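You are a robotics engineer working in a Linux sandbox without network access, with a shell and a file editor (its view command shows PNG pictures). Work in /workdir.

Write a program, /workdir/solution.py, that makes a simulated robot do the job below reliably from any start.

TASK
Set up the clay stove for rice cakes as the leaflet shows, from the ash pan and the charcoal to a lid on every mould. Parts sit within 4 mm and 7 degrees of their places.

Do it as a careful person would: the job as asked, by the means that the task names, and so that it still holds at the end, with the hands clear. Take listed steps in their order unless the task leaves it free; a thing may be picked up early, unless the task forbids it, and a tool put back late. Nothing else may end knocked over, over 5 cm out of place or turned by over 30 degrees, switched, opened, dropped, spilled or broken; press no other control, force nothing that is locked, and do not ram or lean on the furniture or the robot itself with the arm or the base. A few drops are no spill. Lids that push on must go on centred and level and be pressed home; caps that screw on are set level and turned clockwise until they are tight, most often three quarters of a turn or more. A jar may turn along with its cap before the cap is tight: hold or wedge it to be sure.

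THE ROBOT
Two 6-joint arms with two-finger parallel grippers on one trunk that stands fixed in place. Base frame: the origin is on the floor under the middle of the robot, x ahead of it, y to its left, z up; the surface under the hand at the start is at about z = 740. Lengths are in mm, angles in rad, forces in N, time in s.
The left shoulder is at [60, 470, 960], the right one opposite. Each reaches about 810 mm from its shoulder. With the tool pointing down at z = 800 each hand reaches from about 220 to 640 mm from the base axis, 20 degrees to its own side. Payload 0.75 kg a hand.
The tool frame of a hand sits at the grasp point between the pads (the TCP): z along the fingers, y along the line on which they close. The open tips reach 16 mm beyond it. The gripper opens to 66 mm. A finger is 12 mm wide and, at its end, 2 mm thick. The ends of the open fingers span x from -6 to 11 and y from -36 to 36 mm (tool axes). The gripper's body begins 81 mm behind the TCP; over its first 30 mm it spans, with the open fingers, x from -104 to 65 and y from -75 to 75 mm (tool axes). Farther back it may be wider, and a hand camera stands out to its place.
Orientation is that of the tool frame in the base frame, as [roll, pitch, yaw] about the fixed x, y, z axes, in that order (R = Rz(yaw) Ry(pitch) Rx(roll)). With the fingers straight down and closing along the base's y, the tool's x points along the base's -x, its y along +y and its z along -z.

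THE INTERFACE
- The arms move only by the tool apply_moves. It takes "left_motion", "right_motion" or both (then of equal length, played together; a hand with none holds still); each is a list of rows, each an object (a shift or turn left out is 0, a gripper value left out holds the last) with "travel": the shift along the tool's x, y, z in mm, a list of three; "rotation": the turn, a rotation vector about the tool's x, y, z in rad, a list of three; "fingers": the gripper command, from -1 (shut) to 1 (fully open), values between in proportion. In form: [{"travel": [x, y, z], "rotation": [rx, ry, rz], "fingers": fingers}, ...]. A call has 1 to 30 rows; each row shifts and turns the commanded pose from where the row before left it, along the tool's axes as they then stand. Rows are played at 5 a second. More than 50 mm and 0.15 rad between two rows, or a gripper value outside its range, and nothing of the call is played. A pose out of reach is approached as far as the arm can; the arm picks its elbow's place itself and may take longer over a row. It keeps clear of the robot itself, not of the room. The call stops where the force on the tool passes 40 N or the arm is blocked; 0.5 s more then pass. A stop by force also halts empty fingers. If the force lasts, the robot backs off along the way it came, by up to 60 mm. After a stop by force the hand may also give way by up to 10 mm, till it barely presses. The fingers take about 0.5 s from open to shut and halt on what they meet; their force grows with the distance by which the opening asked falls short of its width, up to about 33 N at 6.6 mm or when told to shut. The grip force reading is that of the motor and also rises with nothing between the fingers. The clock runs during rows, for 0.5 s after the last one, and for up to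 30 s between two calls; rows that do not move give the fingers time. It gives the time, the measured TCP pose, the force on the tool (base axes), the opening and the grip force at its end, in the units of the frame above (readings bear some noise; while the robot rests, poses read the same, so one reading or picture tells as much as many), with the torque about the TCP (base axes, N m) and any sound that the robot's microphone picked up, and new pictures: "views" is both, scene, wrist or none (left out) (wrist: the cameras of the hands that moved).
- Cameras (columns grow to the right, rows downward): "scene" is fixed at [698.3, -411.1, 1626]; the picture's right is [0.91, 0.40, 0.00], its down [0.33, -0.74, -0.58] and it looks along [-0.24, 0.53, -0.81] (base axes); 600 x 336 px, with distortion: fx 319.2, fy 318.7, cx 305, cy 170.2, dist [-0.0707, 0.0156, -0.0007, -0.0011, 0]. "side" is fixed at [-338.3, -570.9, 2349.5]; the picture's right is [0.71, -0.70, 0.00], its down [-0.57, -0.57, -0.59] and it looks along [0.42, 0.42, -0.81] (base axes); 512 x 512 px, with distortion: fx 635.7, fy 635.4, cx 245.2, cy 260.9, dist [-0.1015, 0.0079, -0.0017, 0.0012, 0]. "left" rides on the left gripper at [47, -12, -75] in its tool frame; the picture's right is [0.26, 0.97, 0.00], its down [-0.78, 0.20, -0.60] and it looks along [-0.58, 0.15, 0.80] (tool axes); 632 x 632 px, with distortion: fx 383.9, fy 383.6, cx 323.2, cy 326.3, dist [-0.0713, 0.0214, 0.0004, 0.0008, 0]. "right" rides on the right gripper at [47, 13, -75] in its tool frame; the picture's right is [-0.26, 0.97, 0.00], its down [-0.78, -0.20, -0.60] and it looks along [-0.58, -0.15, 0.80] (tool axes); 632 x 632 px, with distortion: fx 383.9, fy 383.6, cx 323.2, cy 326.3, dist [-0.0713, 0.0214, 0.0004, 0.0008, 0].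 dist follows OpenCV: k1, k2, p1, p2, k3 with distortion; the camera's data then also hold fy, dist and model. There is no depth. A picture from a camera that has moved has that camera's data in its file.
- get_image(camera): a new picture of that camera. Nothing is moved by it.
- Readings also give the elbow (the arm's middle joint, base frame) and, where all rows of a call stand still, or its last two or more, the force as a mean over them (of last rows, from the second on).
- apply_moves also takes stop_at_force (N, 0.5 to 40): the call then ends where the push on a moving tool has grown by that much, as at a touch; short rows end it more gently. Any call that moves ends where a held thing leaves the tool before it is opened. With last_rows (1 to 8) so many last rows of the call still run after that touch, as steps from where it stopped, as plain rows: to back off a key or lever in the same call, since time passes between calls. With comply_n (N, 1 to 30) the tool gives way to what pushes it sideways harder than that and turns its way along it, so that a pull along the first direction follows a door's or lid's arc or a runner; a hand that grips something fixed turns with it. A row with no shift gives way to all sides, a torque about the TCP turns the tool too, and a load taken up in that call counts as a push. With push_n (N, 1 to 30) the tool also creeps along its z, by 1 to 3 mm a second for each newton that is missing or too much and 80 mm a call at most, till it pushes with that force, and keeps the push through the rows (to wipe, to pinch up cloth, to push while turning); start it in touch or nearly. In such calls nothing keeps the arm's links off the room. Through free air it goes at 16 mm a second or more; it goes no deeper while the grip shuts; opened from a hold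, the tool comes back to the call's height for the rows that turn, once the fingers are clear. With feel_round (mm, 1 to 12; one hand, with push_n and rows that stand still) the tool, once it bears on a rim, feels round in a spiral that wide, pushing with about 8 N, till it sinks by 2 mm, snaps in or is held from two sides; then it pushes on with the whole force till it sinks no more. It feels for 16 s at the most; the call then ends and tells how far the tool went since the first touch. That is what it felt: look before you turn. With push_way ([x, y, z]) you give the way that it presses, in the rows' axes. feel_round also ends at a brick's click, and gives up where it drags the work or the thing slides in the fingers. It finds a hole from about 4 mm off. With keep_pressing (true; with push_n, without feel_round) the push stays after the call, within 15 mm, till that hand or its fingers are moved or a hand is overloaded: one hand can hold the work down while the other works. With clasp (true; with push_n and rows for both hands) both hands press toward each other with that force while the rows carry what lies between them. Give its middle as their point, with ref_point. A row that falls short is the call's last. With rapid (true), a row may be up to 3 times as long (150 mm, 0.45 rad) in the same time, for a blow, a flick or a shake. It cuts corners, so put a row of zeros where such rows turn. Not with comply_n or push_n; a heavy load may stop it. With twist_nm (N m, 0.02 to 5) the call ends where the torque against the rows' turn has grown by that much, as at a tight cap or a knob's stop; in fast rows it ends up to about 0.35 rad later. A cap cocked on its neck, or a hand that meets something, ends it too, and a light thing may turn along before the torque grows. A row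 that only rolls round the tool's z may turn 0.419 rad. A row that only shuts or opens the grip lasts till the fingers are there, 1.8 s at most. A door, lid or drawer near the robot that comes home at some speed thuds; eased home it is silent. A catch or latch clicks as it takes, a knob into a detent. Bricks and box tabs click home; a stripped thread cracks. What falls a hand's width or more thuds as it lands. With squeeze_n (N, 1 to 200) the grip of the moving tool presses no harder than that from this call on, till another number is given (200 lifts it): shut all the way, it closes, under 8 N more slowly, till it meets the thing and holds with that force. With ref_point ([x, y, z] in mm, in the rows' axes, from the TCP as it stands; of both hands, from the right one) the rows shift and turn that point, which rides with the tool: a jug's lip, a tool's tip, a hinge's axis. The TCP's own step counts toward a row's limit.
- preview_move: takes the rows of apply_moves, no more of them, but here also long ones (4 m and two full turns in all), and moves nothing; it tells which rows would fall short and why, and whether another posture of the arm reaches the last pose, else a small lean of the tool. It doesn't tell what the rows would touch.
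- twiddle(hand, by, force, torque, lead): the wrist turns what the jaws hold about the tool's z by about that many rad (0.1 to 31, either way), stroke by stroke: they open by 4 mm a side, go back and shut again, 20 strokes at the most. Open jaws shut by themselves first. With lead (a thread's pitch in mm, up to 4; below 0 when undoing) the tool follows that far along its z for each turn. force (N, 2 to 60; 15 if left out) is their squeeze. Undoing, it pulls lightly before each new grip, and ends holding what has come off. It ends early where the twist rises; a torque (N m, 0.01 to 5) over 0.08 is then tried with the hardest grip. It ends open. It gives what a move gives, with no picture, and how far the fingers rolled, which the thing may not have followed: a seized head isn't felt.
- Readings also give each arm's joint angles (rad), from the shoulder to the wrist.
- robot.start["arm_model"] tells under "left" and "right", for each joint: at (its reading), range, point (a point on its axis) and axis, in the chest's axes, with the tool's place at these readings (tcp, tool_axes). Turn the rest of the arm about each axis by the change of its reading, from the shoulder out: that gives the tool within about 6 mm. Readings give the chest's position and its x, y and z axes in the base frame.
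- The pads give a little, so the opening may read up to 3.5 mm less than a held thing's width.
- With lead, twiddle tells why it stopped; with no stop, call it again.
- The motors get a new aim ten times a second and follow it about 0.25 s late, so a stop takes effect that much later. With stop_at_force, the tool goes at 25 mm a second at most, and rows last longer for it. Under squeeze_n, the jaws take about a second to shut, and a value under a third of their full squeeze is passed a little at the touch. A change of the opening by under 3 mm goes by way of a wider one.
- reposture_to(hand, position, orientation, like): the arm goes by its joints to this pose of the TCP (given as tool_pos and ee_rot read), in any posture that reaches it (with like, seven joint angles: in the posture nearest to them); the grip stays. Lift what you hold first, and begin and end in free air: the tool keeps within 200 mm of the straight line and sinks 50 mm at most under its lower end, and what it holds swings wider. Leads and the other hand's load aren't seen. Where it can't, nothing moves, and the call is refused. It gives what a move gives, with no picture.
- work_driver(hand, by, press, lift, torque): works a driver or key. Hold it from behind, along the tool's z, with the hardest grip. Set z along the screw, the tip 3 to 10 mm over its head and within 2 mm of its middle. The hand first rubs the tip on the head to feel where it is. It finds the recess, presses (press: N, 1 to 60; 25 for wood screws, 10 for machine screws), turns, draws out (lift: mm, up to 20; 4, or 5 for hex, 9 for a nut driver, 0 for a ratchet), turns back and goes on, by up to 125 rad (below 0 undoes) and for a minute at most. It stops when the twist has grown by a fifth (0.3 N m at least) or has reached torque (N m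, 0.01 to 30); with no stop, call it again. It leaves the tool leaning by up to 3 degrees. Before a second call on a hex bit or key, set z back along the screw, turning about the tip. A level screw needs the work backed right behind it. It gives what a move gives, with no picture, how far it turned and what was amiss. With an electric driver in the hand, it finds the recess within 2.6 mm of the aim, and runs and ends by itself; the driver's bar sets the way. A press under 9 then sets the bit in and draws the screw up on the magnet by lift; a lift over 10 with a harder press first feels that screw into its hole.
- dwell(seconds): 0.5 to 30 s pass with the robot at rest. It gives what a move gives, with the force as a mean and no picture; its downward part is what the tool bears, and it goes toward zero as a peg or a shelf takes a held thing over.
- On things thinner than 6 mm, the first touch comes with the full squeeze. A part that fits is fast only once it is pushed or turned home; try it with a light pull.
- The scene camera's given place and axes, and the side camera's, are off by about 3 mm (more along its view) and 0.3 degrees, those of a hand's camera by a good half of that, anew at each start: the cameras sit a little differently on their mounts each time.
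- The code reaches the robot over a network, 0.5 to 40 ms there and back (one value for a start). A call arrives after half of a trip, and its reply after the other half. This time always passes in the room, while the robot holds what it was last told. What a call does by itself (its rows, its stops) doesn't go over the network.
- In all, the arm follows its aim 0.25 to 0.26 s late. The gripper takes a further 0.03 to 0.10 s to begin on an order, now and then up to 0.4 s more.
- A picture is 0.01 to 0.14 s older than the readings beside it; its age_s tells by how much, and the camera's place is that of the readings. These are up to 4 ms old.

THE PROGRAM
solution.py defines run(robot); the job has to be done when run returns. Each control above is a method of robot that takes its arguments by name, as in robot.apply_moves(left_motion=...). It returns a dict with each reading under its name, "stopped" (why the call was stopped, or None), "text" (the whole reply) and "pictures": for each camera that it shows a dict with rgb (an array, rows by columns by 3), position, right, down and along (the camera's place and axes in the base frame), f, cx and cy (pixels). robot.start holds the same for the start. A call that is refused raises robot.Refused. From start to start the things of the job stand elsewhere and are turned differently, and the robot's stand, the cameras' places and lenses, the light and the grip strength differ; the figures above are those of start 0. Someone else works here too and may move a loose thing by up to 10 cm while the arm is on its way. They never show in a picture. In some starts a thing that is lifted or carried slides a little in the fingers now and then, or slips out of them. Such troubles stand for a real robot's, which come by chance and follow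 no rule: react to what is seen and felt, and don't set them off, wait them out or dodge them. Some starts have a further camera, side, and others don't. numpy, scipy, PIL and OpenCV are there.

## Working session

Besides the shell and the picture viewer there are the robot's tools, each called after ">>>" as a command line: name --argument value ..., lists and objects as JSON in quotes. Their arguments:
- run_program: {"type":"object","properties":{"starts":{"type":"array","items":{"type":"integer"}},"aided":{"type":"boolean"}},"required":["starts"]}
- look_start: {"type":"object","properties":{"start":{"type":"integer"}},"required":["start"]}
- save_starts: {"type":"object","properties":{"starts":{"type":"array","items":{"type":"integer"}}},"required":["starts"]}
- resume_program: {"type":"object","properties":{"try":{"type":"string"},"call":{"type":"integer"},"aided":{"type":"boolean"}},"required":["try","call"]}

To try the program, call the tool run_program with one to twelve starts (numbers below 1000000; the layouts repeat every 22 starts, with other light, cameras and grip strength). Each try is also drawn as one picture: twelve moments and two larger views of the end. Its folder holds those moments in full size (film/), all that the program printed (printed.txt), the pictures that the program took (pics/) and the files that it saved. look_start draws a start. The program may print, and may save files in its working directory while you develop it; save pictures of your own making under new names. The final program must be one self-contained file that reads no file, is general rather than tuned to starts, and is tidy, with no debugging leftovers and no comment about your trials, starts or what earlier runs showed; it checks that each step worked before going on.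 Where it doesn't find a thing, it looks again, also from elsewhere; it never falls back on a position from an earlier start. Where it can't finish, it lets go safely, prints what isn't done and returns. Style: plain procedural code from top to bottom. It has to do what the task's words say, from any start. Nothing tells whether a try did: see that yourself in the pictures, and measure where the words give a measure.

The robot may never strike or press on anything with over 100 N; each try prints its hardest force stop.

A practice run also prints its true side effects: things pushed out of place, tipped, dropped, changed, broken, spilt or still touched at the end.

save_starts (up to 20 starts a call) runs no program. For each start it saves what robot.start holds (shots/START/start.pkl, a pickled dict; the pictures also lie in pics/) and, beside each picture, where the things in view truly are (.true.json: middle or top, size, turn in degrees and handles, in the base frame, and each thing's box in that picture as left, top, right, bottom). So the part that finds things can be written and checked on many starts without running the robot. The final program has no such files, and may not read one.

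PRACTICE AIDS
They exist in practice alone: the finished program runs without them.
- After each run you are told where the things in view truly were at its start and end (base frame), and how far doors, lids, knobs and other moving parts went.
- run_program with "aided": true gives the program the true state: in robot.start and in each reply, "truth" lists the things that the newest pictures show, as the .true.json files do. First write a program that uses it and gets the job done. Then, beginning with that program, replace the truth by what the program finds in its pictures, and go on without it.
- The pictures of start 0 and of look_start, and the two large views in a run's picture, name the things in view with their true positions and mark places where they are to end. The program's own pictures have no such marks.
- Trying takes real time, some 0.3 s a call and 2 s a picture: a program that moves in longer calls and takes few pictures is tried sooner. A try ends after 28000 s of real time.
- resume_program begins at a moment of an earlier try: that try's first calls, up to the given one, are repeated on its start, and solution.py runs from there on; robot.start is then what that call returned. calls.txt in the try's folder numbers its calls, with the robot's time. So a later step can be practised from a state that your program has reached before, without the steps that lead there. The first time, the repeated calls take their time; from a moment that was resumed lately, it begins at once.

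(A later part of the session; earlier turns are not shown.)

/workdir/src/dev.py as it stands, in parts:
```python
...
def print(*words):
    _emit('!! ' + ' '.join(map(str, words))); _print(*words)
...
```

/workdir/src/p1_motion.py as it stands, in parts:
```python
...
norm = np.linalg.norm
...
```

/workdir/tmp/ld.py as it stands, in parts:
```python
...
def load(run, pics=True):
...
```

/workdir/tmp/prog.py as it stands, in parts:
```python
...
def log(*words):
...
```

View /workdir/runs/018_start44/film.png

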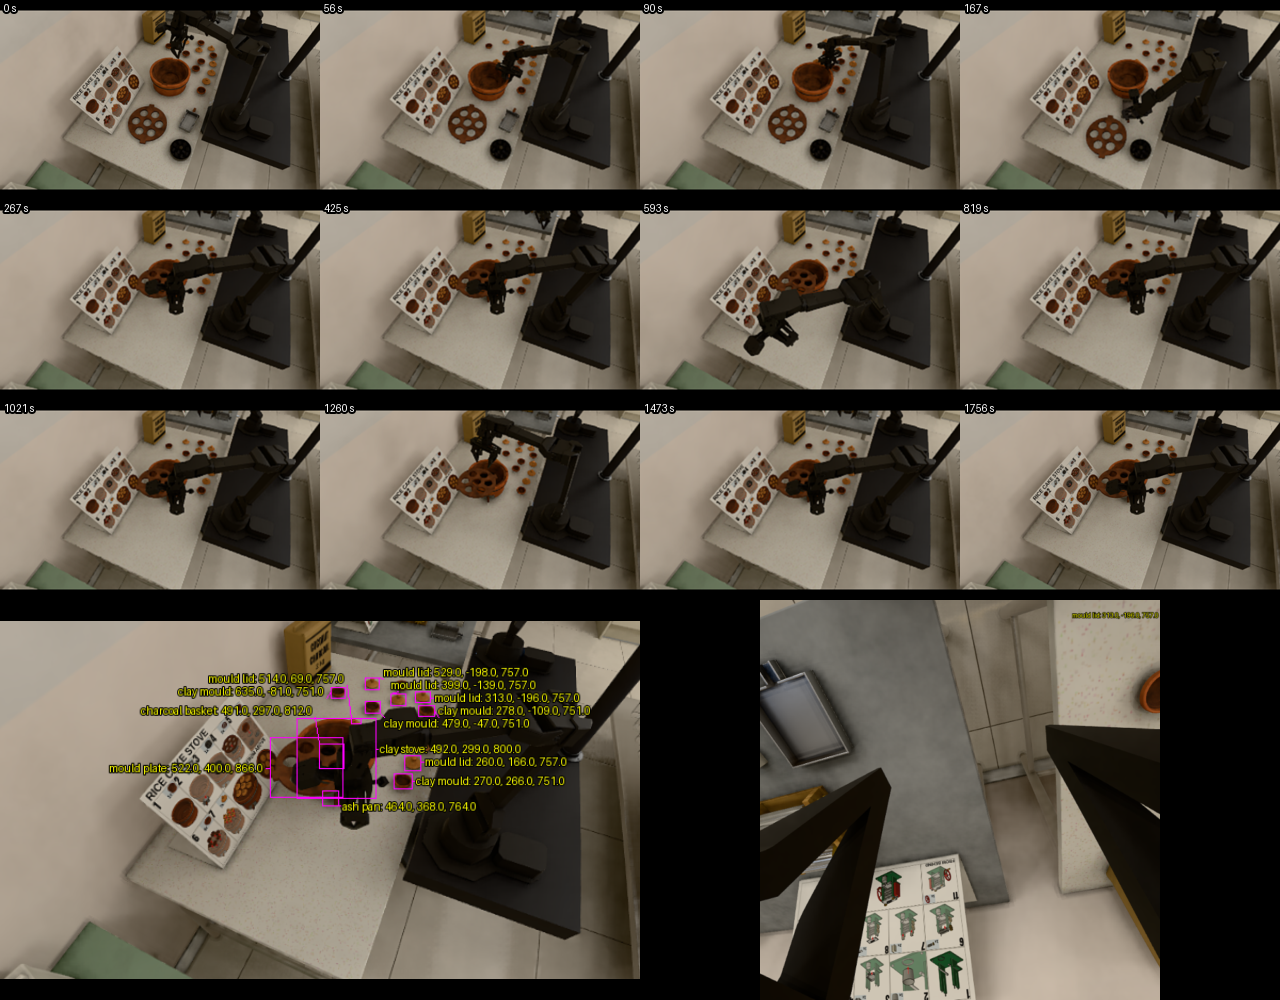

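```bash
cd /workdir && cat tmp/calls.py; grep -n "" runs/018_start44/dev.txt | sed -n 1,60p | cut -c1-200; echo; grep -n "" runs/018_start47/dev.txt | sed -n 1,75p | cut -c1-200
```

```text
import sys,pickle,numpy as np
np.set_printoptions(precision=1,suppress=True,linewidth=200)
L=pickle.load(open(f'/workdir/runs/{sys.argv[1]}/log.pkl','rb')); lo,hi=int(sys.argv[2]),int(sys.argv[3]); names=sys.argv[4:]
for i in range(lo,min(hi+1,len(L))):
    n,kw,r=L[i]; h='left' if 'left_motion' in kw or kw.get('hand')=='left' else 'right'
    rows=kw.get(h+'_motion',[]); tr=np.sum([x.get('travel',[0,0,0]) for x in rows],0) if rows else ''
    s=f"{i} {n[:5]} {h[0]} n{len(rows)} tr{tr} pos{np.array(r[h+'_tool_pos'])} F{np.array(r[h+'_force'])} op{r[h+'_opening']} t{r['clock']:.0f} {r['stopped'] or ''}"
    for t in r.get('truth') or []:
        if any(k in t['name'] for k in names): s+=f" | {t['name'][:8]} {t.get('centre')} y{t.get('yaw')} t{t.get('tilt')}"
    print(s)
1:13 door 0 0.74
2:13 turn wanted [ 78. -75.] now inf door -175
3:22 drag -28.0 turned -24.5 shift [-7. 37.] planned [-4. 36.] from home [-4. 36.] goal [ 3. 19.]
4:22 turn wanted [ 77. -45.] now inf door 160
5:31 drag -25.0 turned -17.2 shift [ 16. -20.] planned [  7. -32.] from home [11. 15.] goal [ 3. 19.]
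6:31 turn wanted [ 75. -30.] now inf door 143
7:41 drag -33.0 turned -29.8 shift [-41.  18.] planned [-39.  17.] from home [-29.  33.] goal [ 3. 19.]
8:41 turn wanted [33.  0.] now 48.0 door 113
9:51 drag 0.0 turned -0.7 shift [ 37. -15.] planned [ 36. -16.] from home [ 7. 19.] goal [ 3. 19.]
10:51 turn wanted [48.  0.] now 63.0 door 112
11:52 take L t0 [] plate [490 603 740] S0.91 clock 117
12:53 take L t0 [] plate [490 603 740] S0.82 clock 118
13:55 !! the fingers landed on the plate
14:58 turn wanted [48.  0.] now 63.0 door 112
15:59 take L t0 [st100] miss:plate plate [490 603 740] UNSEEN clock 127
16:59 !! the plate is not where it was seen
17:63 turn wanted [32.  0.] now 47.0 door 113
18:64 take L t0 [st81] pan [271 491 740] S0.97 clock 138
19:65 take L t0 [st100] pan [271 491 740] S0.88 clock 140
20:69   hold L t1 [-0.2  0.6  1.1  0.3  0.4 -0.2] S1.00 op 2.6 []
21:71   hold L t0 [-0.2  0.6  1.1  0.3  0.4 -0.2] UNSEEN op 2.6 []
22:75 turn wanted [32.  0.] now 47.0 door 112
23:76 rehearse L t26 [st68]
24:77 take L t28 [st85] pan [409 488 740] S0.87 clock 168
25:78 take L t28 [st90] pan [409 488 740] S0.78 clock 170
26:82   hold L t28 [ 0.8 -1.   1.1 -0.5 -0.2 -0.4] S1.00 op 13.2 [st100]
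27:83   hold L t27 [ 0.4 -1.1  1.3 -0.5  0.  -0.1] S0.96 op 13.2 []
28:85   hold L t26 [-0.  -0.9  1.1 -0.5  0.3  0.1] S0.75 op 13.2 [st86]
29:86   nose [126.4   1.4  -2.3]
30:87   hold L t26 [ 2.4 -0.9  1.1 -0.5 -0.5 -1.7] S0.87 op 13.2 [st94]
31:87   nose [121.4   1.    4.4]
32:88   hold L t26 [ 2.5 -1.   1.1 -0.5 -0.6 -1.8] S0.84 op 13.2 [st100]
33:88   nose [120.2   2.1  -3.1]
34:89   in [0 0 0 0] [103.6   1.1   1.7] [6.7, 3.9, -7.5]
35:90   in [0 0 0 0] [86.6  0.1  2.4] [-8.1, -1.9, 2.8]
36:91   home [-1.5  0.4  0.6] [-14.5, 6.5, 7.8]
37:94   sits pan [-1.9 -0.7  1.5] astray 8.6 lean 0.4 turn 0.4 L t28 [st79 pa88] S0.89
38:95 take L t0 [] basket [261 688 740] S0.75 clock 197
39:96 take L t0 [] basket [262 688 740] S0.65 clock 198
40:100   hold L t0 [ 1.7  0.2  0.6  0.3 -1.5  0.1] S0.93 op 17.2 []
41:101   hold L t1 [ 1.2  0.1 -0.1  0.2 -0.3  0.1] S1.00 op 17.2 [st94]
42:102   hold L t0 [ 1.2  0.1 -0.2  0.2 -0.2  0.1] S1.00 op 17.2 [st94]
43:107   down [ 0.2 -0.8  1.7] tips 194.3
44:110   sits basket [1.9 0.7 0.3] astray 2.0 lean 0.1 turn 0.0 L t1 [st96 ba92] S0.93
45:111 take L t0 [] plate [463 677 740] S0.85 clock 222
46:112 take L t0 [] plate [463 677 740] S0.73 clock 224
47:116   hold L t1 [ 0.2  0.1  0.1  0.8  1.9 -0.2] S0.94 op 20.3 []
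48:117 !! the left arm was stopped: stopped in row 20 (left hand): the held thing left the tool; the commanded pose is now the measured one
49:202 !! no loose plate was found
50:243 !! no loose plate was found
51:284 !! no loose plate was found
52:325 !! no loose plate was found
53:366 !! no loose plate was found
54:407 !! no loose plate was found
55:448 !! no loose plate was found
56:489 !! no loose plate was found
57:530 !! no loose plate was found
58:534 !! Not done: 1 plate, 7 mould, 7 lid

1:17 door 3.141592653589793 0.03
2:17 turn wanted [  83. -120.] now inf door -3
3:27 drag -33.0 turned -26.3 shift [-39. -25.] planned [-32. -28.] from home [-39. -24.] goal [-0.  1.]
4:27 turn wanted [ 94. -80.] now inf door -29
5:37 drag -30.0 turned -23.9 shift [37. 24.] planned [33. 20.] from home [-2. -0.] goal [-0.  1.]
6:37 turn wanted [ 70. -70.] now inf door -53
7:49 drag -38.0 turned -30.5 shift [-40. -30.] planned [-33. -36.] from home [-43. -31.] goal [-0.  1.]
8:49 turn wanted [  88. -165.] now inf door -84
9:58 drag -36.0 turned -28.9 shift [40. 30.] planned [39. 26.] from home [-2. -1.] goal [-0.  1.]
10:58 turn wanted [50.  0.] now 65.0 door -113
11:59 take L t0 [] lid [439  83 740] S1.00 clock 141
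12:67   hold L t0 [-1.3  0.3  0.1  0.5  0.   0.1] S1.00 op 16.5 []
13:72 take L t0 [st96] lid [349 196 740] S1.00 clock 157
14:76   hold L t0 [ 0.6  0.1  0.2 -0.  -0.1  0.1] S1.00 op 16.4 []
15:77   hold L t0 [ 0.5  0.   0.4 -0.3  0.5  0.1] S1.00 op 16.4 []
16:82 rehearse L t26 [st77]
17:83 take L t28 [] pan [295 641 740] S0.95 clock 185
18:84 take L t28 [] pan [295 641 740] S0.94 clock 186
19:89   hold L t28 [ 0.7 -1.1 -0.5 -0.2  0.3 -0.7] S0.92 op 13.4 []
20:90   hold L t26 [ 0.4 -1.1 -0.6 -0.4  0.4 -0.4] S1.00 op 13.3 [st69]
21:92   hold L t27 [ 0.1 -1.1 -0.8 -0.5  0.6 -0.2] S1.00 op 13.3 [st82]
22:93   nose [127.7   3.6  -1.7]
23:94   hold L t26 [ 0.1 -1.1 -0.8 -0.5  0.5 -0.1] S1.00 op 13.3 [st75]
24:94   nose [123.7   2.5  -1.3]
25:95   hold L t27 [ 0.  -1.2 -0.8 -0.5  0.5 -0.2] S0.96 op 13.3 [st76]
26:95   nose [119.8   4.5  -3.5]
27:96   nose [125.8   2.5  -1.5]
28:97   hold L t27 [ 0.1 -1.1 -0.8 -0.5  0.6 -0.1] S0.92 op 13.3 [st97]
29:97   nose [122.    3.4  -2. ]
30:98   hold L t26 [ 0.  -1.1 -0.8 -0.5  0.6 -0.1] S1.00 op 13.3 [st93]
31:98   nose [119.8   3.5  -2.4]
32:99   in [0 0 0 0] [104.5  -1.3   0. ] [-11.7, 10.4, 2.0]
33:100   in [0 0 0 0] [88.  -1.6 -0. ] [8.5, -9.1, -6.6]
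34:101   home [-0.9 -1.5 -0.4] [5.1, -9.8, -3.6]
35:104   sits pan [-1.1 -1.3  0.9] astray 9.1 lean 0.4 turn -0.9 L t28 [st79 pa88] S0.89
36:106 take L t0 [] basket [278 892 740] S0.81 clock 223
37:107 take L t0 [] basket [278 892 740] S0.77 clock 224
38:112   hold L t1 [ 1.8  0.   0.4 -0.1 -1.5 -0.1] S0.90 op 17.5 []
39:113   hold L t2 [ 1.2 -0.  -0.7 -0.2 -0.3 -0.1] S0.99 op 17.5 [st86]
40:114   hold L t1 [ 1.2 -0.  -0.7 -0.2 -0.2 -0.1] S0.99 op 17.5 [st76]
41:119   down [0.1 0.8 0. ] tips 116.0
42:122   sits basket [-0.3 -0.4  0.5] astray 0.5 lean 0.3 turn 0.0 L t0 [st97 ba99] S0.99
43:123 take L t0 [] plate [483 676 740] S0.95 clock 249
44:124 take L t0 [] plate [483 676 740] S0.86 clock 250
45:129   hold L t1 [-0.1  0.7  0.8  0.2 -0.7 -1.7] S0.94 op 19.5 []
46:130   hold L t0 [-0.2  0.7  1.1  0.3 -0.7 -1.8] S0.90 op 19.5 [st100 ba96]
47:131   hold L t0 [-0.2  0.8  1.   0.3 -0.7 -1.8] S0.97 op 19.5 [ba66]
48:133   down [0.2 1.1 0.3] tips 500.0
49:137   down [0.1 0.3 0.7] tips 500.0
50:140   sits plate [-0.  -0.5  0.4] astray 0.5 lean 0.2 turn -0.1 L t0 [st98 pl95] S0.96
51:141 take L t0 [] mould [280 402 740] S1.00 clock 276
52:145   hold L t0 [ 0.1  0.   0.2 -0.  -0.8 -0.2] S0.98 op 57.0 []
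53:146   hold L t1 [-0.3 -0.1  0.8 -0.8 -1.3 -0.2] S1.00 op 57.0 [st100 pl96]
54:147   hold L t1 [-0.1 -0.   0.7 -0.9 -1.8 -0.2] S1.00 op 57.0 [st96 pl98]
55:154   down [ 0.5 -0.1  1.2] tips 1.3
56:157   sits mould [0.5 0.4 0.9] astray 0.4 lean 0.2 turn 0.0 L t2 [st100 pl98 mo100] S1.00
57:158 take L t0 [pa71] mould [284 289 740] S1.00 clock 301
58:162   hold L t0 [-0.3 -0.1  0.8 -0.6 -1.1 -0. ] S0.94 op 55.5 [pa100]
59:163   hold L t1 [-0.5 -0.2  1.1 -0.8 -0.8 -0. ] S0.94 op 55.5 [pl97 mo100]
60:164   hold L t1 [-0.3 -0.2  1.1 -0.9 -1.4 -0. ] S0.81 op 55.5 [st100 pl86 mo100]
61:169   down [1.1 0.4 1.8] tips 1.0
62:172   down [0.6 0.5 2.2] tips 1.0
63:175   sits mould [0.1 0.7 1.2] astray 0.2 lean 0.3 turn 0.0 L t1 [st97 pl94 mo100 mo100] S1.00
64:176 take L t0 [] mould [362  76 740] S1.00 clock 326
65:180   hold L t0 [ 1.3  0.2  2.6  0.9 -0.9  0.3] S0.92 op 55.4 []
66:181 !! the left arm was stopped: stopped in row 11 (left hand): the held thing left the tool; the commanded pose is now the measured one
67:229 take L t16 [] mould [289 -84 740] S1.00 clock 505
68:236   hold L t16 [ 2.4  0.1  4.  -0.1 -1.2  0. ] S0.96 op 57.1 []
69:237   hold L t15 [ 2.1  0.   4.4 -0.2 -1.4  0. ] S0.87 op 57.1 [st78 pl100]
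70:238   hold L t14 [ 1.6 -0.1  4.8 -0.4 -0.9  0. ] S0.93 op 57.1 [st88 pl97 mo93 mo97]
71:244   down [-0.6  0.4  3.4] tips -3.5
72:247   sits mould [-0.5  0.4  0.7] astray 0.3 lean 0.5 turn 0.0 L t15 [st88 pl100 mo80 mo95 mo100] S1.00
73:248 take L t16 [] mould [453  -7 740] S1.00 clock 534
74:253   hold L t16 [ 0.2  0.3  2.6  0.3 -0.3 -0.1] S1.00 op 56.3 []
75:254   hold L t16 [ 0.1  0.4  2.9  0.8 -0.7 -0.1] S0.82 op 56.3 [st86 pl96 mo78]
```

```bash
cd /workdir && python tmp/calls.py 018_start44 114 121 plate | cut -c1-260; echo; python tmp/calls.py 018_start47 178 183 | cut -c1-260;  echo; python tmp/calls.py 018_start46 105 111 plate | cut -c1-260; echo;  python tmp/calls.py 018_start49 61 67 pan | cut -c1-260; python tmp/calls.py 018_start49 181 186 | cut -c1-260; grep -l "left the tool\|slipped" runs/*/dev.txt; grep -c "" /dev/null; for f in runs/0*/dev.txt; do grep -H "left the tool\|slipped" $f | cut -c1-150; done
```

```text
114 apply l n3 tr[ 0.9  0.1 22.2] pos[427.5 680.4 757.6] F[-1.6 -0.8  3.5] op34.9 t226  | mould pl [463.0, 683.0, 745.0] y-75.0 t0
115 apply l n1 tr[0 0 0] pos[427.5 680.5 757.3] F[-4.7 -1.5  5.4] op20.6 t227  | mould pl [462.0, 682.0, 745.0] y-75.0 t0
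116 apply l n5 tr[ -9.4 -23.9 -67.1] pos[435.4 684.5 798.6] F[  0.   -0.9 -13.9] op20.3 t229  | mould pl [471.0, 687.0, 786.0] y-75.0 t2
117 apply l n20 tr[ 310.5 -208.2 -102.3] pos[484.4 326.6 922.9] F[-4.5  1.1 -4.2] op0.0 t233 stopped in row 20 (left hand): the held thing left the tool; the commanded pose is now the measured one | mould pl [522.0, 400.0, 866.0] y-136.0 t0
118 apply r n1 tr[0 0 0] pos[ 316.  -491.1 1043.6] F[ 0.9  0.1 -0.2] op65.9 t234  | mould pl [522.0, 400.0, 866.0] y-136.0 t0
119 apply l n1 tr[0 0 0] pos[484.1 326.5 923.9] F[-6.   1.4 -3.9] op30.1 t235  | mould pl [522.0, 400.0, 866.0] y-136.0 t0
120 apply l n4 tr[ -6.6  -2.5 -68.6] pos[483.5 327.6 981.5] F[ 1.5 -0.2 -6.6] op30.1 t236  | mould pl [522.0, 400.0, 866.0] y-136.0 t0
121 repos l n0 tr pos[483.5 327.4 982.7] F[ 1.2 -0.5 -0.1] op30.1 t237  | mould pl [522.0, 400.0, 866.0] y-136.0 t0

178 apply l n3 tr[ 0.   0.  22.4] pos[357.9  69.  770.5] F[-1.3  2.   2.1] op66.0 t329 
179 apply l n1 tr[0 0 0] pos[357.2  69.9 768.6] F[-7.8  8.3  3.6] op55.4 t330 
180 apply l n5 tr[ -9.1   0.9 -56.6] pos[358.6  68.7 804.7] F[ 0.2 -0.1 -6.5] op55.4 t332 
181 apply l n21 tr[259.5 298.7 -91.2] pos[411.5 125.2 961.2] F[-9.9  8.3 -3.7] op0.0 t335 stopped in row 11 (left hand): the held thing left the tool; the commanded pose is now the measured one
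182 apply r n1 tr[0 0 0] pos[ 295.7 -507.5 1040. ] F[0.2 0.1 0.3] op66.0 t335 
183 apply l n1 tr[0 0 0] pos[411.1 125.1 960.7] F[ 1.4 -1.2  1. ] op30.0 t337 

105 apply l n3 tr[ 6.1  1.1 40.6] pos[498.8 554.4 755.9] F[-3.2 -0.7  4.6] op34.9 t199  | mould pl [516.0, 522.0, 745.0] y-88.0 t0
106 apply l n1 tr[ -7.5  -3.7 -19.3] pos[499.7 553.2 756.8] F[-2.8  0.4 -6.3] op34.9 t199  | mould pl [516.0, 522.0, 745.0] y-88.0 t0
107 apply l n1 tr[-2.7  2.6 -0.8] pos[501.9 555.8 758.7] F[ 3.5 -0.3 -5.6] op34.9 t200  | mould pl [516.0, 522.0, 745.0] y-88.0 t0
108 apply l n1 tr[0 0 0] pos[502.8 555.9 758.8] F[ 7.7  1.  -0.6] op19.7 t201  | mould pl [516.0, 523.0, 746.0] y-89.0 t0
109 apply l n5 tr[  2.1  -5.4 -43.7] pos[502.6 554.8 804.2] F[ 6.9  2.1 -4.9] op0.2 t202  | mould pl [517.0, 525.0, 745.0] y-89.0 t0
110 apply r n1 tr[0 0 0] pos[ 302.8 -494.5 1042. ] F[-0.3  0.  -0.2] op66.0 t203 stopped in row 1 (left hand): the held thing left the tool; the commanded pose is now the measured one | mould pl [517.0, 525.0, 745.0] y-89.0 t0
111 apply l n1 tr[0 0 0] pos[502.9 555.  804.3] F[-1.6 -0.8 -0.9] op29.6 t204  | mould pl [517.0, 525.0, 745.0] y-89.0 t0

61 apply l n5 tr[16.2 -7.8 89.4] pos[339.1 629.9 810.7] F[0.7 2.  5.1] op66.0 t144  | ash pan [392.0, 570.0, 756.0] y-136.0 t0
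62 apply l n2 tr[ 4.   1.3 26.5] pos[346.7 622.7 786.2] F[-1.1  0.9  4.6] op36.1 t145  | ash pan [392.0, 570.0, 756.0] y-136.0 t0
63 apply l n3 tr[ 3.6  3.  20.8] pos[350.8 617.6 763.7] F[-4.5 -2.9  5.4] op36.1 t146  | ash pan [392.0, 570.0, 756.0] y-136.0 t0
64 apply l n1 tr[0 0 0] pos[351.9 617.9 764. ] F[-2.6 -2.   3. ] op13.5 t147  | ash pan [392.0, 569.0, 756.0] y-136.0 t0
65 apply l n5 tr[-24.4   1.  -40.5] pos[352.9 617.  800.8] F[ 4.3  3.6 -7.4] op0.1 t149  | ash pan [392.0, 571.0, 756.0] y-136.0 t0
66 apply r n1 tr[0 0 0] pos[ 309.2 -495.1 1041.9] F[ 0.9 -0.3 -0.1] op66.0 t150 stopped in row 1 (left hand): the held thing left the tool; the commanded pose is now the measured one | ash pan [392.0, 571.0, 756.0] y-136.0 t0
67 apply l n1 tr[0 0 0] pos[352.8 616.9 800.8] F[ 1.5  2.3 -0.9] op30.1 t151  | ash pan [392.0, 571.0, 756.0] y-136.0 t0
181 apply l n1 tr[-0.1 -1.  -1.3] pos[450.2 100.9 773.4] F[ 12.3 -10.3  -4.3] op66.0 t305 
182 apply l n1 tr[0 0 0] pos[449.7 100.7 773.8] F[ 10.9 -10.   -0.1] op55.7 t306 
183 apply l n4 tr[ -3.   -1.3 -38. ] pos[448.9 100.4 809.7] F[ 0.8 -1.  -5.6] op55.7 t308 
184 apply l n20 tr[ -37.7  406.1 -103.2] pos[561.  483.9 945.1] F[-4.4 -1.  -3.3] op0.1 t312 stopped in row 20 (left hand): the held thing left the tool; the commanded pose is now the measured one
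185 apply r n1 tr[0 0 0] pos[ 307.2 -495.7 1045.2] F[0.  0.9 0.6] op66.0 t313 
186 apply l n1 tr[0 0 0] pos[561.3 483.9 946.1] F[ 6.1  0.2 -0.3] op30.0 t314 
runs/014_start0/dev.txt
runs/017_start23/dev.txt
runs/017_start29/dev.txt
runs/017_start33/dev.txt
runs/018_start44/dev.txt
runs/018_start46/dev.txt
runs/018_start47/dev.txt
runs/018_start49/dev.txt
0
runs/014_start0/dev.txt:352 !! the lid slipped out of the fingers
runs/017_start23/dev.txt:370 !! the lid slipped out of the fingers
runs/017_start29/dev.txt:108 !! the left arm was stopped: stopped in row 8 (left hand): the held thing left the tool; the commanded pose is now the me
runs/017_start29/dev.txt:119 !! the left arm was stopped: stopped in row 13 (left hand): the held thing left the tool; the commanded pose is now the m
runs/017_start29/dev.txt:407 !! the lid slipped out of the fingers
runs/017_start33/dev.txt:71 !! the left arm was stopped: stopped in row 5 (left hand): the held thing left the tool; the commanded pose is now the mea
runs/018_start44/dev.txt:117 !! the left arm was stopped: stopped in row 20 (left hand): the held thing left the tool; the commanded pose is now the m
runs/018_start46/dev.txt:109 !! the plate slipped out of the fingers
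runs/018_start47/dev.txt:181 !! the left arm was stopped: stopped in row 11 (left hand): the held thing left the tool; the commanded pose is now the m
runs/018_start49/dev.txt:65 !! the pan slipped out of the fingers
runs/018_start49/dev.txt:184 !! the left arm was stopped: stopped in row 20 (left hand): the held thing left the tool; the commanded pose is now the m
```

View /workdir/runs/018_start47/film.png

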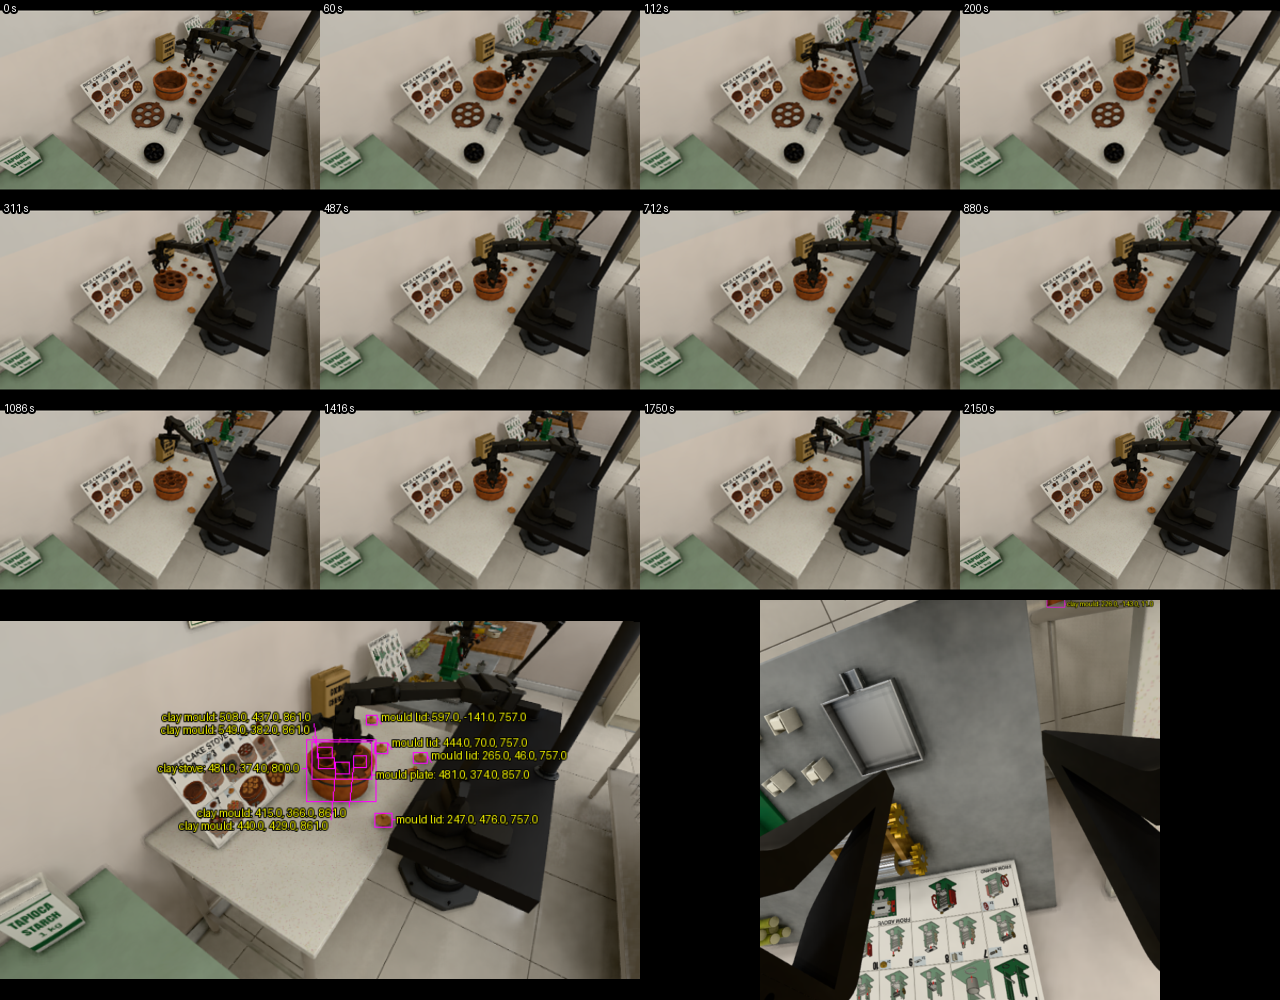

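```bash
cd /workdir && cat > tmp/slips.py <<'EOF'
# where slipped things were before and after
import sys,glob,pickle,re,numpy as np
for d in sorted(sum((glob.glob(f'/workdir/runs/{a}*') for a in sys.argv[1:]),[])):
    try: txt=open(d+'/dev.txt').read().split('\n')
    except Exception: continue
    hits=[int(l.split()[0]) for l in txt if 'left the tool' in l or 'slipped' in l]
    if not hits: continue
    L=pickle.load(open(d+'/log.pkl','rb'))
    for c in hits:
        def state(i):
            return L[i][2].get('truth') or []
        a,b=state(c-1),state(min(c+3,len(L)-1))
        st=[t for t in b if t['name']=='clay stove']
        mv=[t for t in b if not any(t['name']==u['name'] and np.linalg.norm(np.subtract(t['centre'],u['centre']))<4 for u in a)]
        was=[t for t in a if not any(t['name']==u['name'] and np.linalg.norm(np.subtract(t['centre'],u['centre']))<4 for u in b)]
        h='left' if 'left_motion' in L[c][1] else 'right'
        print(d.split('/')[-1],c,'tool',L[c][2][h+'_tool_pos'],'stove',st and st[0]['centre'],'| was',[(t['name'],t['centre']) for t in was][:3],'| now',[(t['name'],t['centre'],t['tilt']) for t in mv][:3], '|', [l[l.find('!!'):][:40] for l in txt if l][-1])
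EOF
python tmp/slips.py 014 017 018 | cut -c1-420; ls runs/017_start29 runs/017_start29/pics | head -12; du -sh runs; df -h . | tail -1; ls tmp | tr '\n' ' ' | cut -c1-1500
```

```text
014_start0 352 tool [423.0, 267.7, 940.2] stove [485.0, 262.0, 800.0] | was [] | now [] | !! not found: lid
017_start23 370 tool [254.4, 0.8, 815.9] stove [467.0, 51.0, 800.0] | was [('mould lid', [251.0, 7.0, 758.0])] | now [('mould lid', [255.0, 14.0, 757.0], 0)] | !! The stove is set up.
017_start29 108 tool [467.8, 717.7, 931.3] stove [494.0, 295.0, 800.0] | was [('mould plate', [474.0, 690.0, 781.0])] | now [('mould plate', [476.0, 689.0, 745.0], 0)] | !! The stove is set up.
017_start29 119 tool [506.2, 501.4, 931.5] stove [494.0, 295.0, 800.0] | was [('mould plate', [479.0, 693.0, 783.0])] | now [('mould plate', [566.0, 535.0, 745.0], 0)] | !! The stove is set up.
017_start29 407 tool [297.7, 639.1, 811.4] stove [494.0, 295.0, 800.0] | was [] | now [] | !! The stove is set up.
017_start33 71 tool [392.5, 303.2, 874.5] stove [530.0, 150.0, 800.0] | was [('ash pan', [437.0, 279.0, 775.0])] | now [('ash pan', [425.0, 280.0, 760.0], 5)] | !! Not done: 1 plate, 1 basket, 1 pan, 7
018_start44 117 tool [484.4, 326.6, 922.9] stove [492.0, 299.0, 800.0] | was [('mould plate', [471.0, 687.0, 786.0])] | now [('mould plate', [522.0, 400.0, 866.0], 0)] | !! Not done: 1 plate, 7 mould, 7 lid
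018_start46 109 tool [502.6, 554.8, 804.2] stove [489.0, 254.0, 800.0] | was [] | now [] | !! The stove is set up.
018_start47 181 tool [411.5, 125.2, 961.2] stove [481.0, 374.0, 800.0] | was [('clay mould', [356.0, 67.0, 788.0])] | now [('clay mould', [226.0, -143.0, 11.0], 180)] | !! Not done: 1 mould, 7 lid
018_start49 65 tool [352.9, 617.0, 800.8] stove [540.0, 417.0, 800.0] | was [] | now [] | !! The stove is set up.
018_start49 184 tool [561.0, 483.9, 945.1] stove [540.0, 417.0, 800.0] | was [] | now [] | !! The stove is set up.
runs/017_start29:
calls.txt
dev.txt
film.png
log.pkl
printed.txt
solution.py
states.pkl
330M	runs
/dev/vda        252G  2.0G   80G   3% /
M.pkl a.txt acc.py b2.py b3.py base.py bundle.py calls.py chk.py col2.py collect.py crop.py e1.py e2.py e3.py e4.py e5.py e70.py e71.py ed.py exp.py fake.py fakeall.out fakeall.sh fakelib.py geo.py groups.py kin.py lag.py lag_test.py lay.py ld.py lf.py lm.py m.png m2.png mont.py mv.py off.py ov ov.py panV.pkl plate_views.pkl prof prog.py prog_r.py res.py resume.pkl rl.py rp.py slips.py src_015 src_016 src_017 src_018 src_c2 st.py stuck0.pkl stuck1.pkl stuck10.pkl stuck11.pkl stuck12.pkl stuck13.pkl stuck14.pkl stuck15.pkl stuck16.pkl stuck17.pkl stuck18.pkl stuck19.pkl stuck2.pkl stuck20.pkl stuck21.pkl stuck3.pkl stuck4.pkl stuck5.pkl stuck6.pkl stuck7.pkl stuck8.pkl stuck9.pkl summ.py survey_test.py t1.py t10.py t11.py t12.py t13.py t2.py t20.py t3.py t30.py t31.py t32.py t33.py t34.py t35.py t4.py t40.py t41.py t42.py t43.py t5.py t50.py t51.py t52.py t53.py t54.py t55.py t56.py t6.py t60.py t61.py t62.py t63.py t64.py t7.py t8.py t9.py trail0.pkl trail1.pkl trail10.pkl trail11.pkl trail12.pkl trail13.pkl trail14.pkl trail15.pkl trail16.pkl trail17.pkl trail18.pkl trail19.pkl trail2.pkl trail20.pkl trail21.pkl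 trail3.pkl trail4.pkl trail5.pkl trail6.pkl trail7.pkl trail8.pkl trail9.pkl v.py vc.py vis.py vz.py ls: cannot access 'runs/017_start29/pics': No such file or directory
```

```bash
cd /workdir && cat tmp/mv.py; python tmp/mv.py 015 016 017 018 2>&1 | cut -c1-220 | head -60; ls shots | head -30 | tr '\n' ' '; ls shots/0 shots/0/pics 2>/dev/null | head; cat tmp/rp.py tmp/res.py tmp/st.py tmp/ed.py tmp/off.py
```

```text
# things that changed place on the table between replies without being held, by the truth
import sys,pickle,glob,numpy as np
for d in sorted(sum((glob.glob(f'/workdir/runs/{a}*') for a in sys.argv[1:]),[])):
    L=pickle.load(open(d+'/log.pkl','rb')); prev=None; out=[]
    for i,(n,kw,r) in enumerate(L):
        T=r.get('truth')
        if not T: continue
        tools=[np.array(r[a+'_tool_pos']) for a in('left','right')]
        if prev is None: prev={}; 
        for t in T:
            k=(t['name'],tuple(t['centre'][:2])); c=np.array(t['centre'])
            near=[v for (nm,_),v in prev.items() if nm==t['name'] and np.linalg.norm(v[0][:2]-c[:2])<4]
            if i>12 and not near and t['foot_top_z'][0]<742 and min(np.linalg.norm(c-p) for p in tools)>(160 if 'stove' in t['name'] else 90): out.append((i,t['name'],t['centre'][:2],t['tilt']))
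            prev[k]=(c,i)
    print(d.split('/')[-1],out[:8])
015_start3 []
015_start4 []
015_start5 []
016_start23 []
016_start24 [(70, 'clay stove', [475.0, 241.0], 0)]
016_start26 []
016_start27 []
016_start30 [(230, 'mould lid', [273.0, 247.0], 0), (231, 'mould lid', [271.0, 323.0], 0)]
016_start34 [(360, 'clay mould', [636.0, -151.0], 0)]
016_start40 []
016_start42 [(60, 'clay stove', [481.0, 266.0], 0)]
017_start23 []
017_start26 []
017_start29 [(119, 'mould plate', [566.0, 535.0], 0)]
017_start31 []
017_start32 []
017_start33 [(49, 'clay stove', [485.0, 191.0], 0), (50, 'clay stove', [530.0, 151.0], 0), (71, 'ash pan', [425.0, 280.0], 5), (121, 'clay stove', [504.0, 147.0], 0)]
017_start42 []
017_start43 []
018_start33 []
018_start42 [(217, 'clay mould', [359.0, -268.0], 0)]
018_start44 []
018_start46 [(48, 'ash pan', [330.0, 437.0], 0), (49, 'ash pan', [350.0, 457.0], 0)]
018_start47 [(181, 'clay mould', [139.0, -179.0], 149), (182, 'clay mould', [226.0, -143.0], 180)]
018_start49 []
018_start50 []
018_start52 [(164, 'clay mould', [298.0, 9.0], 0)]
018_start56 []
018_start57 []
0 1 10 11 12 13 14 15 16 17 18 19 2 20 21 3 4 5 6 7 8 9 shots/0:
pics
start.pkl

shots/0/pics:
000_left.json
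000_left.png
000_left.true.json
000_right.json
000_right.png
# replays a run's log through its own solution.py (or the current sources with -n), drawing overlays for the given calls
import sys; sys.path.insert(0,'/workdir/tmp')
from ld import *
import traceback, types
np.set_printoptions(precision=2,suppress=True,linewidth=190)
class Done(BaseException): pass
def program(run=None):
    src=open(f'/workdir/runs/{run}/solution.py').read().split('# ---- development only')[0] if run else ''.join(open(f).read() for f in sorted(glob.glob('/workdir/src/p[0-9]*.py'))+['/workdir/src/devlog.py'])
    path='/workdir/tmp/prog_r.py'; open(path,'w').write(src); P=types.ModuleType('P'); exec(compile(src,path,'exec'),P.__dict__); return P
def draw(P,job,view,zoom=2,gamma=.7):
    im=np.clip(view.rgb,0,255); im=(255*(im/255)**gamma); im[view.free==0]=im[view.free==0]*.85+[0,0,25]; im=cv2.resize(im.astype(np.uint8),None,fx=zoom,fy=zoom,interpolation=cv2.INTER_CUBIC)
    def pts(px,cols):
        for p,c in zip(np.clip(px,-1000,2000),cols): cv2.circle(im,(int((p[0]*zoom+(zoom-1)/2)*16),int((p[1]*zoom+(zoom-1)/2)*16)),26,c,-1,cv2.LINE_AA,4)
    a=view.arm
    for t in job.things+([a.held] if a.held else []):
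        if t.seen is view: pts(P.project(view,P.carried(t.found.pose,t.found.edges[:,:3])),[(0,255,0) if o else (255,0,255) for o in t.found.on_edge])
        elif t is a.held: e=P.EDGES[t.kind]; pts(P.project(view,P.carried(P.inv(a.mount)@a.grasp,e[:,:3])),[(255,255,0)]*len(e))
        else:
            e,_=P.visible_edges(job,view,t,P.place(t))
            if len(e): pts(P.project(view,P.carried(P.inv(P.camera(a))@P.place(t),e[:,:3])),[(0,200,255)]*len(e))
    return im[::-1,::-1].copy()
class Replay:
    class Refused(Exception): pass
    def __init__(s,log,last): s.log=log; s.start=log[0][2]; s.i=0; s.last=last
    def __getattr__(s,name):
        def call(**kw):
            s.i+=1
            if s.i>=len(s.log) or s.i>s.last: raise Done()
            if s.log[s.i][0]!=name: print('call',s.i,'differs',name,s.log[s.i][0]); raise Done()
            return s.log[s.i][2]
        return call
def unpickle(b):
    import io
    class U(pickle.Unpickler):
        def persistent_load(s,p): return None
    return U(io.BytesIO(b)).load()
def replay(run,hook=None,last=10**6,new=False,quiet=False,P=None):
    P=P or program(None if new else run); R=Replay(load(run),10**6); R.pic=0; look=P.look
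    def hooked(job,arm,*a,**k):
        v=look(job,arm,*a,**k); R.job=job
        R.pic=R.i
        if hook: hook(P,R.pic,job,v)
        if R.pic>=last: raise Done()
        return v
    P.look=hooked
    P._emit=(lambda *w:None) if quiet else (lambda *w:print(R.i,*w))
    try:
        if R.start['clock']>1:
            job=unpickle(pickle.load(open(f'/workdir/runs/{run}/states.pkl','rb'))[0]); job.robot=R; P.note(job,R.start); P.set_up(job)
        else: P.run(R)
    except Done: pass
    except Exception: print(''.join(traceback.format_exc().splitlines(True)[-4:]))
    return P,R
if __name__=='__main__':
    want=[int(a) for a in sys.argv[2:] if a.isdigit()]; ims=[]; crop=[a for a in sys.argv if a.startswith('crop=')]
    def hook(P,i,job,v):
        if i in want:
            im=draw(P,job,v)
            if crop: x,y,z=[2*int(a) for a in crop[0][5:].split(',')]; im=cv2.resize(im[y:y+z,x:x+z],(1264,1264),interpolation=cv2.INTER_CUBIC)
            cv2.putText(im,str(i),(20,60),0,2,(255,255,0),4); ims.append(im)
            print(i,'tilt',round(np.arccos(-P.tool(v.arm)[2,2])/P.DEG,1),np.round(P.tool(v.arm)[:3,3]),[(t.kind,round(float(t.found.support),2)) for t in job.things+([v.arm.held] if v.arm.held else []) if t.seen is v])
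    replay(sys.argv[1],hook,max(want,default=10**6),'-n' in sys.argv,'-v' not in sys.argv)
    if ims: montage(ims,cols=1 if len(ims)==1 else 2 if len(ims)<=4 else 3,size=1100 if len(ims)==1 else 750 if len(ims)<=4 else 520)
import sys,pickle
S=pickle.load(open(f'/workdir/runs/{sys.argv[1]}/states.pkl','rb')); print(sorted(S))
if len(sys.argv)>2: open('/workdir/tmp/resume.pkl','wb').write(S[int(sys.argv[2])])
# loads a saved job state into the current sources
import sys; sys.path.insert(0,'/workdir/tmp')
from rp import *
P=program(); P._emit=print
def state(run,call=None):
    S=pickle.load(open(f'/workdir/runs/{run}/states.pkl','rb')); call=max(S) if call is None else call
    return unpickle(S[call])
globals().update({k:v for k,v in P.__dict__.items() if not k.startswith('__') and k not in('run','load')})
def sub(f,*pairs):
    f='/workdir/'+f; s=open(f).read()
    for a,b in zip(pairs[::2],pairs[1::2]):
        assert a in s,(f,a); s=s.replace(a,b)
    open(f,'w').write(s)
def between(f,a,b,new):
    f='/workdir/'+f; s=open(f).read(); i=s.index(a); j=s.index(b,i+1) if b else len(s); open(f,'w').write(s[:i]+new+s[j:])
import glob as _g
_sub,_between=sub,between
def _path(f): return f if '/' in f else 'src/'+_g.glob(f'/workdir/src/{f}_*.py')[0].split('/')[-1]
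def sub(f,*p): _sub(_path(f),*p)
def between(f,*p): _between(_path(f),*p)
import sys, time; sys.path.insert(0,'/workdir/tmp')
from ld import *
import glob, json
src=''.join(open(f).read() for f in sorted(glob.glob('/workdir/src/p[0-9]*.py'))+['/workdir/src/devlog.py'])
(os.path.exists("/workdir/tmp/prog.py") and open("/workdir/tmp/prog.py").read()==src) or open("/workdir/tmp/prog.py","w").write(src); exec(compile(src,"/workdir/tmp/prog.py","exec"))
np.set_printoptions(precision=2,suppress=True,linewidth=190)
KIND={'clay stove':'stove','ash pan':'pan','charcoal basket':'basket','mould plate':'plate','clay mould':'mould','mould lid':'lid'}
def fresh():
    return Record(arms=[new_arm('left'),new_arm('right')],things=[],kind=None,doubt=np.diag(np.tile(ERROR_SPREAD,2)**2))
def draw(job,view,extra=()):
    im=np.clip(view.rgb,0,255); im=(255*(im/255)**.8); im[view.free==0]=im[view.free==0]*.6+[0,0,70]; im=cv2.resize(im.astype(np.uint8),None,fx=2,fy=2,interpolation=cv2.INTER_CUBIC)
    def pts(px,cols):
        for p,c in zip(px,cols): cv2.circle(im,(int((p[0]*2+.5)*16),int((p[1]*2+.5)*16)),22,c,-1,cv2.LINE_AA,4)
    for t in job.things:
        if t.seen is view: pts(project(view,carried(t.found.pose,t.found.edges[:,:3])),[(0,255,0) if o else (255,0,255) for o in t.found.on_edge])
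        else:
            e,_=visible_edges(job,view,t,place(t))
            if len(e): pts(project(view,carried(inv(camera(view.arm))@place(t),e[:,:3])),[(0,200,255)]*len(e))
    for f in extra: pts(project(view,carried(f.pose,f.edges[:,:3])),[(255,255,0) if o else (255,0,0) for o in f.on_edge])
    return im[::-1,::-1].copy()
def compare(job,truth):
    out=[]
    for t in job.things:
        c=[u for u in truth if KIND.get(u['name'])==t.kind]; p=spot(t)
        u=min(c,key=lambda u:norm(u['centre'][:2]-p[:2])) if c else None
        out.append(f"{t.kind}{np.round(p[:2]).astype(int)}"+(f"e{np.round(p[:2]-u['centre'][:2]).astype(int)}" if u else '')+(f" yaw{wrap(bearing(t.pose[:3,0])-u['yaw']*DEG,np.pi)/DEG:.1f}" if t.kind in('stove','pan','plate') and u else '')+f" s{t.sightings}m{t.misses}")
    return '; '.join(out)
```

```bash
cd /workdir && sed -n 1,45p runs/018_start50/dev.txt | cut -c1-170; grep -n "stop" runs/018_start33/calls.txt | head -5; python - <<'EOF'
import pickle,numpy as np
L=pickle.load(open('/workdir/runs/018_start33/log.pkl','rb'))
for i,(n,kw,r) in enumerate(L):
    if r.get('stopped'): print(i,r['stopped'])
EOF
sed -n 1,14p runs/018_start33/dev.txt | cut -c1-170
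```

```text
11 door 0 0.04
11 turn wanted [55.  0.] now 70.0 door 89
23 drag 0.0 turned -0.9 shift [-1. 41.] planned [ 0. 42.] from home [-1. 42.] goal [-0. 38.]
23 turn wanted [63.  0.] now 78.0 door 89
24 take L t0 [] plate [480 598 740] S0.95 clock 66
25 take L t0 [] plate [480 598 740] S0.88 clock 68
29   hold L t3 [-0.4  1.1 -0.4  0.7 -0.6 -2. ] S0.94 op 18.9 []
30   hold L t3 [-0.4  1.1 -0.4  0.7 -0.6 -2.1] S0.96 op 18.9 []
35 take L t1 [st78] pan [261 439 740] S0.98 clock 87
36 take L t0 [st96] miss:pan pan [261 439 740] UNSEEN clock 89
36 !! the pan is not where it was seen
40 turn wanted [30.  0.] now 45.0 door 89
41 take L t0 [st85] pan [338 464 740] S0.99 clock 102
42 take L t0 [st93] pan [338 464 740] S0.95 clock 103
46   hold L t0 [ 0.1 -0.4  0.1  0.   0.  -0. ] S1.00 op 2.3 []
48   hold L t0 [ 0.1 -0.3 -0.5 -0.4  1.2 -0.4] S1.00 op 2.3 []
52 turn wanted [30.  0.] now 45.0 door 89
53 rehearse L t25 [st68]
54 take L t28 [st85] pan [461 499 740] S0.97 clock 131
55 take L t28 [st97] pan [460 499 740] S0.95 clock 133
59   hold L t28 [ 0.4 -0.6  0.4 -0.4 -0.2 -0.1] S1.00 op 13.4 [st100]
60   hold L t26 [-0.1 -0.7  0.5 -0.3  0.1  0.3] S1.00 op 13.4 [st61]
62   hold L t26 [ 0.  -0.6  0.4 -0.4  0.2  0.1] S0.88 op 13.4 [st80]
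63   nose [126.8   2.6  -5. ]
64   hold L t27 [ 0.3 -0.7  0.4 -0.4  0.1 -0.1] S0.83 op 13.4 [st90]
64   nose [121.2   3.   -1.7]
65   hold L t27 [ 0.3 -0.7  0.4 -0.4  0.  -0.1] S0.79 op 13.4 [st90]
65   nose [119.9   2.4  -1.4]
66   in [0 0 0 0] [105.5   0.8   1.4] [10.1, 5.0, -7.5]
67   in [0 0 0 0] [85.6  0.7  3.4] [-9.4, -3.4, 2.1]
68   home [ 0.3 -0.8 -1.6] [4.8, 6.0, -4.3]
71   sits pan [-2.6 -0.8  0.4] astray 8.9 lean 0.3 turn -0.1 L t29 [st74 pa88] S0.89
72 take L t0 [] basket [275 725 740] S0.66 clock 161
73 take L t0 [] basket [275 725 740] S0.78 clock 162
77   hold L t1 [ 1.1  0.   0.3 -0.1 -1.5 -0. ] S0.95 op 16.9 []
78   hold L t1 [ 0.5  0.  -0.5 -0.1 -0.3 -0. ] S0.99 op 16.9 []
79   hold L t1 [ 0.5  0.  -0.6 -0.1 -0.2 -0. ] S0.99 op 16.9 []
79 !! the stove is not where it was seen
82   hold L t0 [ 1.1  0.1  0.3  0.1 -1.5 -0. ] S0.88 op 16.9 [] miss:stove
87 take L t0 [st86 pa92] basket [342 461 740] S0.67 clock 188
88 take L t0 [st86 pa75] basket [342 461 740] S0.63 clock 189
93   hold L t0 [ 0.4  0.3 -0.7  0.3 -1.1 -0.1] S0.90 op 17.1 []
94   hold L t1 [-0.3  0.2 -1.7  0.1  0.2 -0.1] S0.99 op 17.1 [st95]
95   hold L t0 [-0.3  0.2 -1.7  0.1  0.3 -0.1] S0.99 op 17.1 [st94]
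97   down [-0.1  0.3  0.6] tips 242.4
46 stopped in row 6 (left hand): the force on the tool passed its limit at 40 N (the readings are from after the stop); the commanded pose is now the measured one
13 door 0 0.76
13 turn wanted [ 89. -85.] now inf door -175
22 drag -31.0 turned -24.1 shift [-27.  35.] planned [-23.  34.] from home [-27.  36.] goal [0. 0.]
22 turn wanted [ 83. -55.] now inf door 160
31 drag -30.0 turned -22.8 shift [ 35. -23.] planned [ 17. -36.] from home [ 7. 12.] goal [0. 0.]
31 turn wanted [ 86. -40.] now inf door 138
40 drag -23.0 turned -20.0 shift [-28.  15.] planned [-27.  12.] from home [-20.  27.] goal [0. 0.]
40 turn wanted [66.  0.] now 81.0 door 118
51 drag 0.0 turned 5.6 shift [ 11. -22.] planned [ 23. -30.] from home [-9.  5.] goal [0. 0.]
51 turn wanted [ 79. -20.] now 122.0 door 123
60 drag -23.0 turned -19.6 shift [ 30. -13.] planned [ 24. -18.] from home [21. -8.] goal [0. 0.]
60 turn wanted [54.  0.] now 69.0 door 104
61 take L t0 [] plate [501 476 740] S0.92 clock 130
62 take L t0 [] plate [501 476 740] S0.88 clock 131
```

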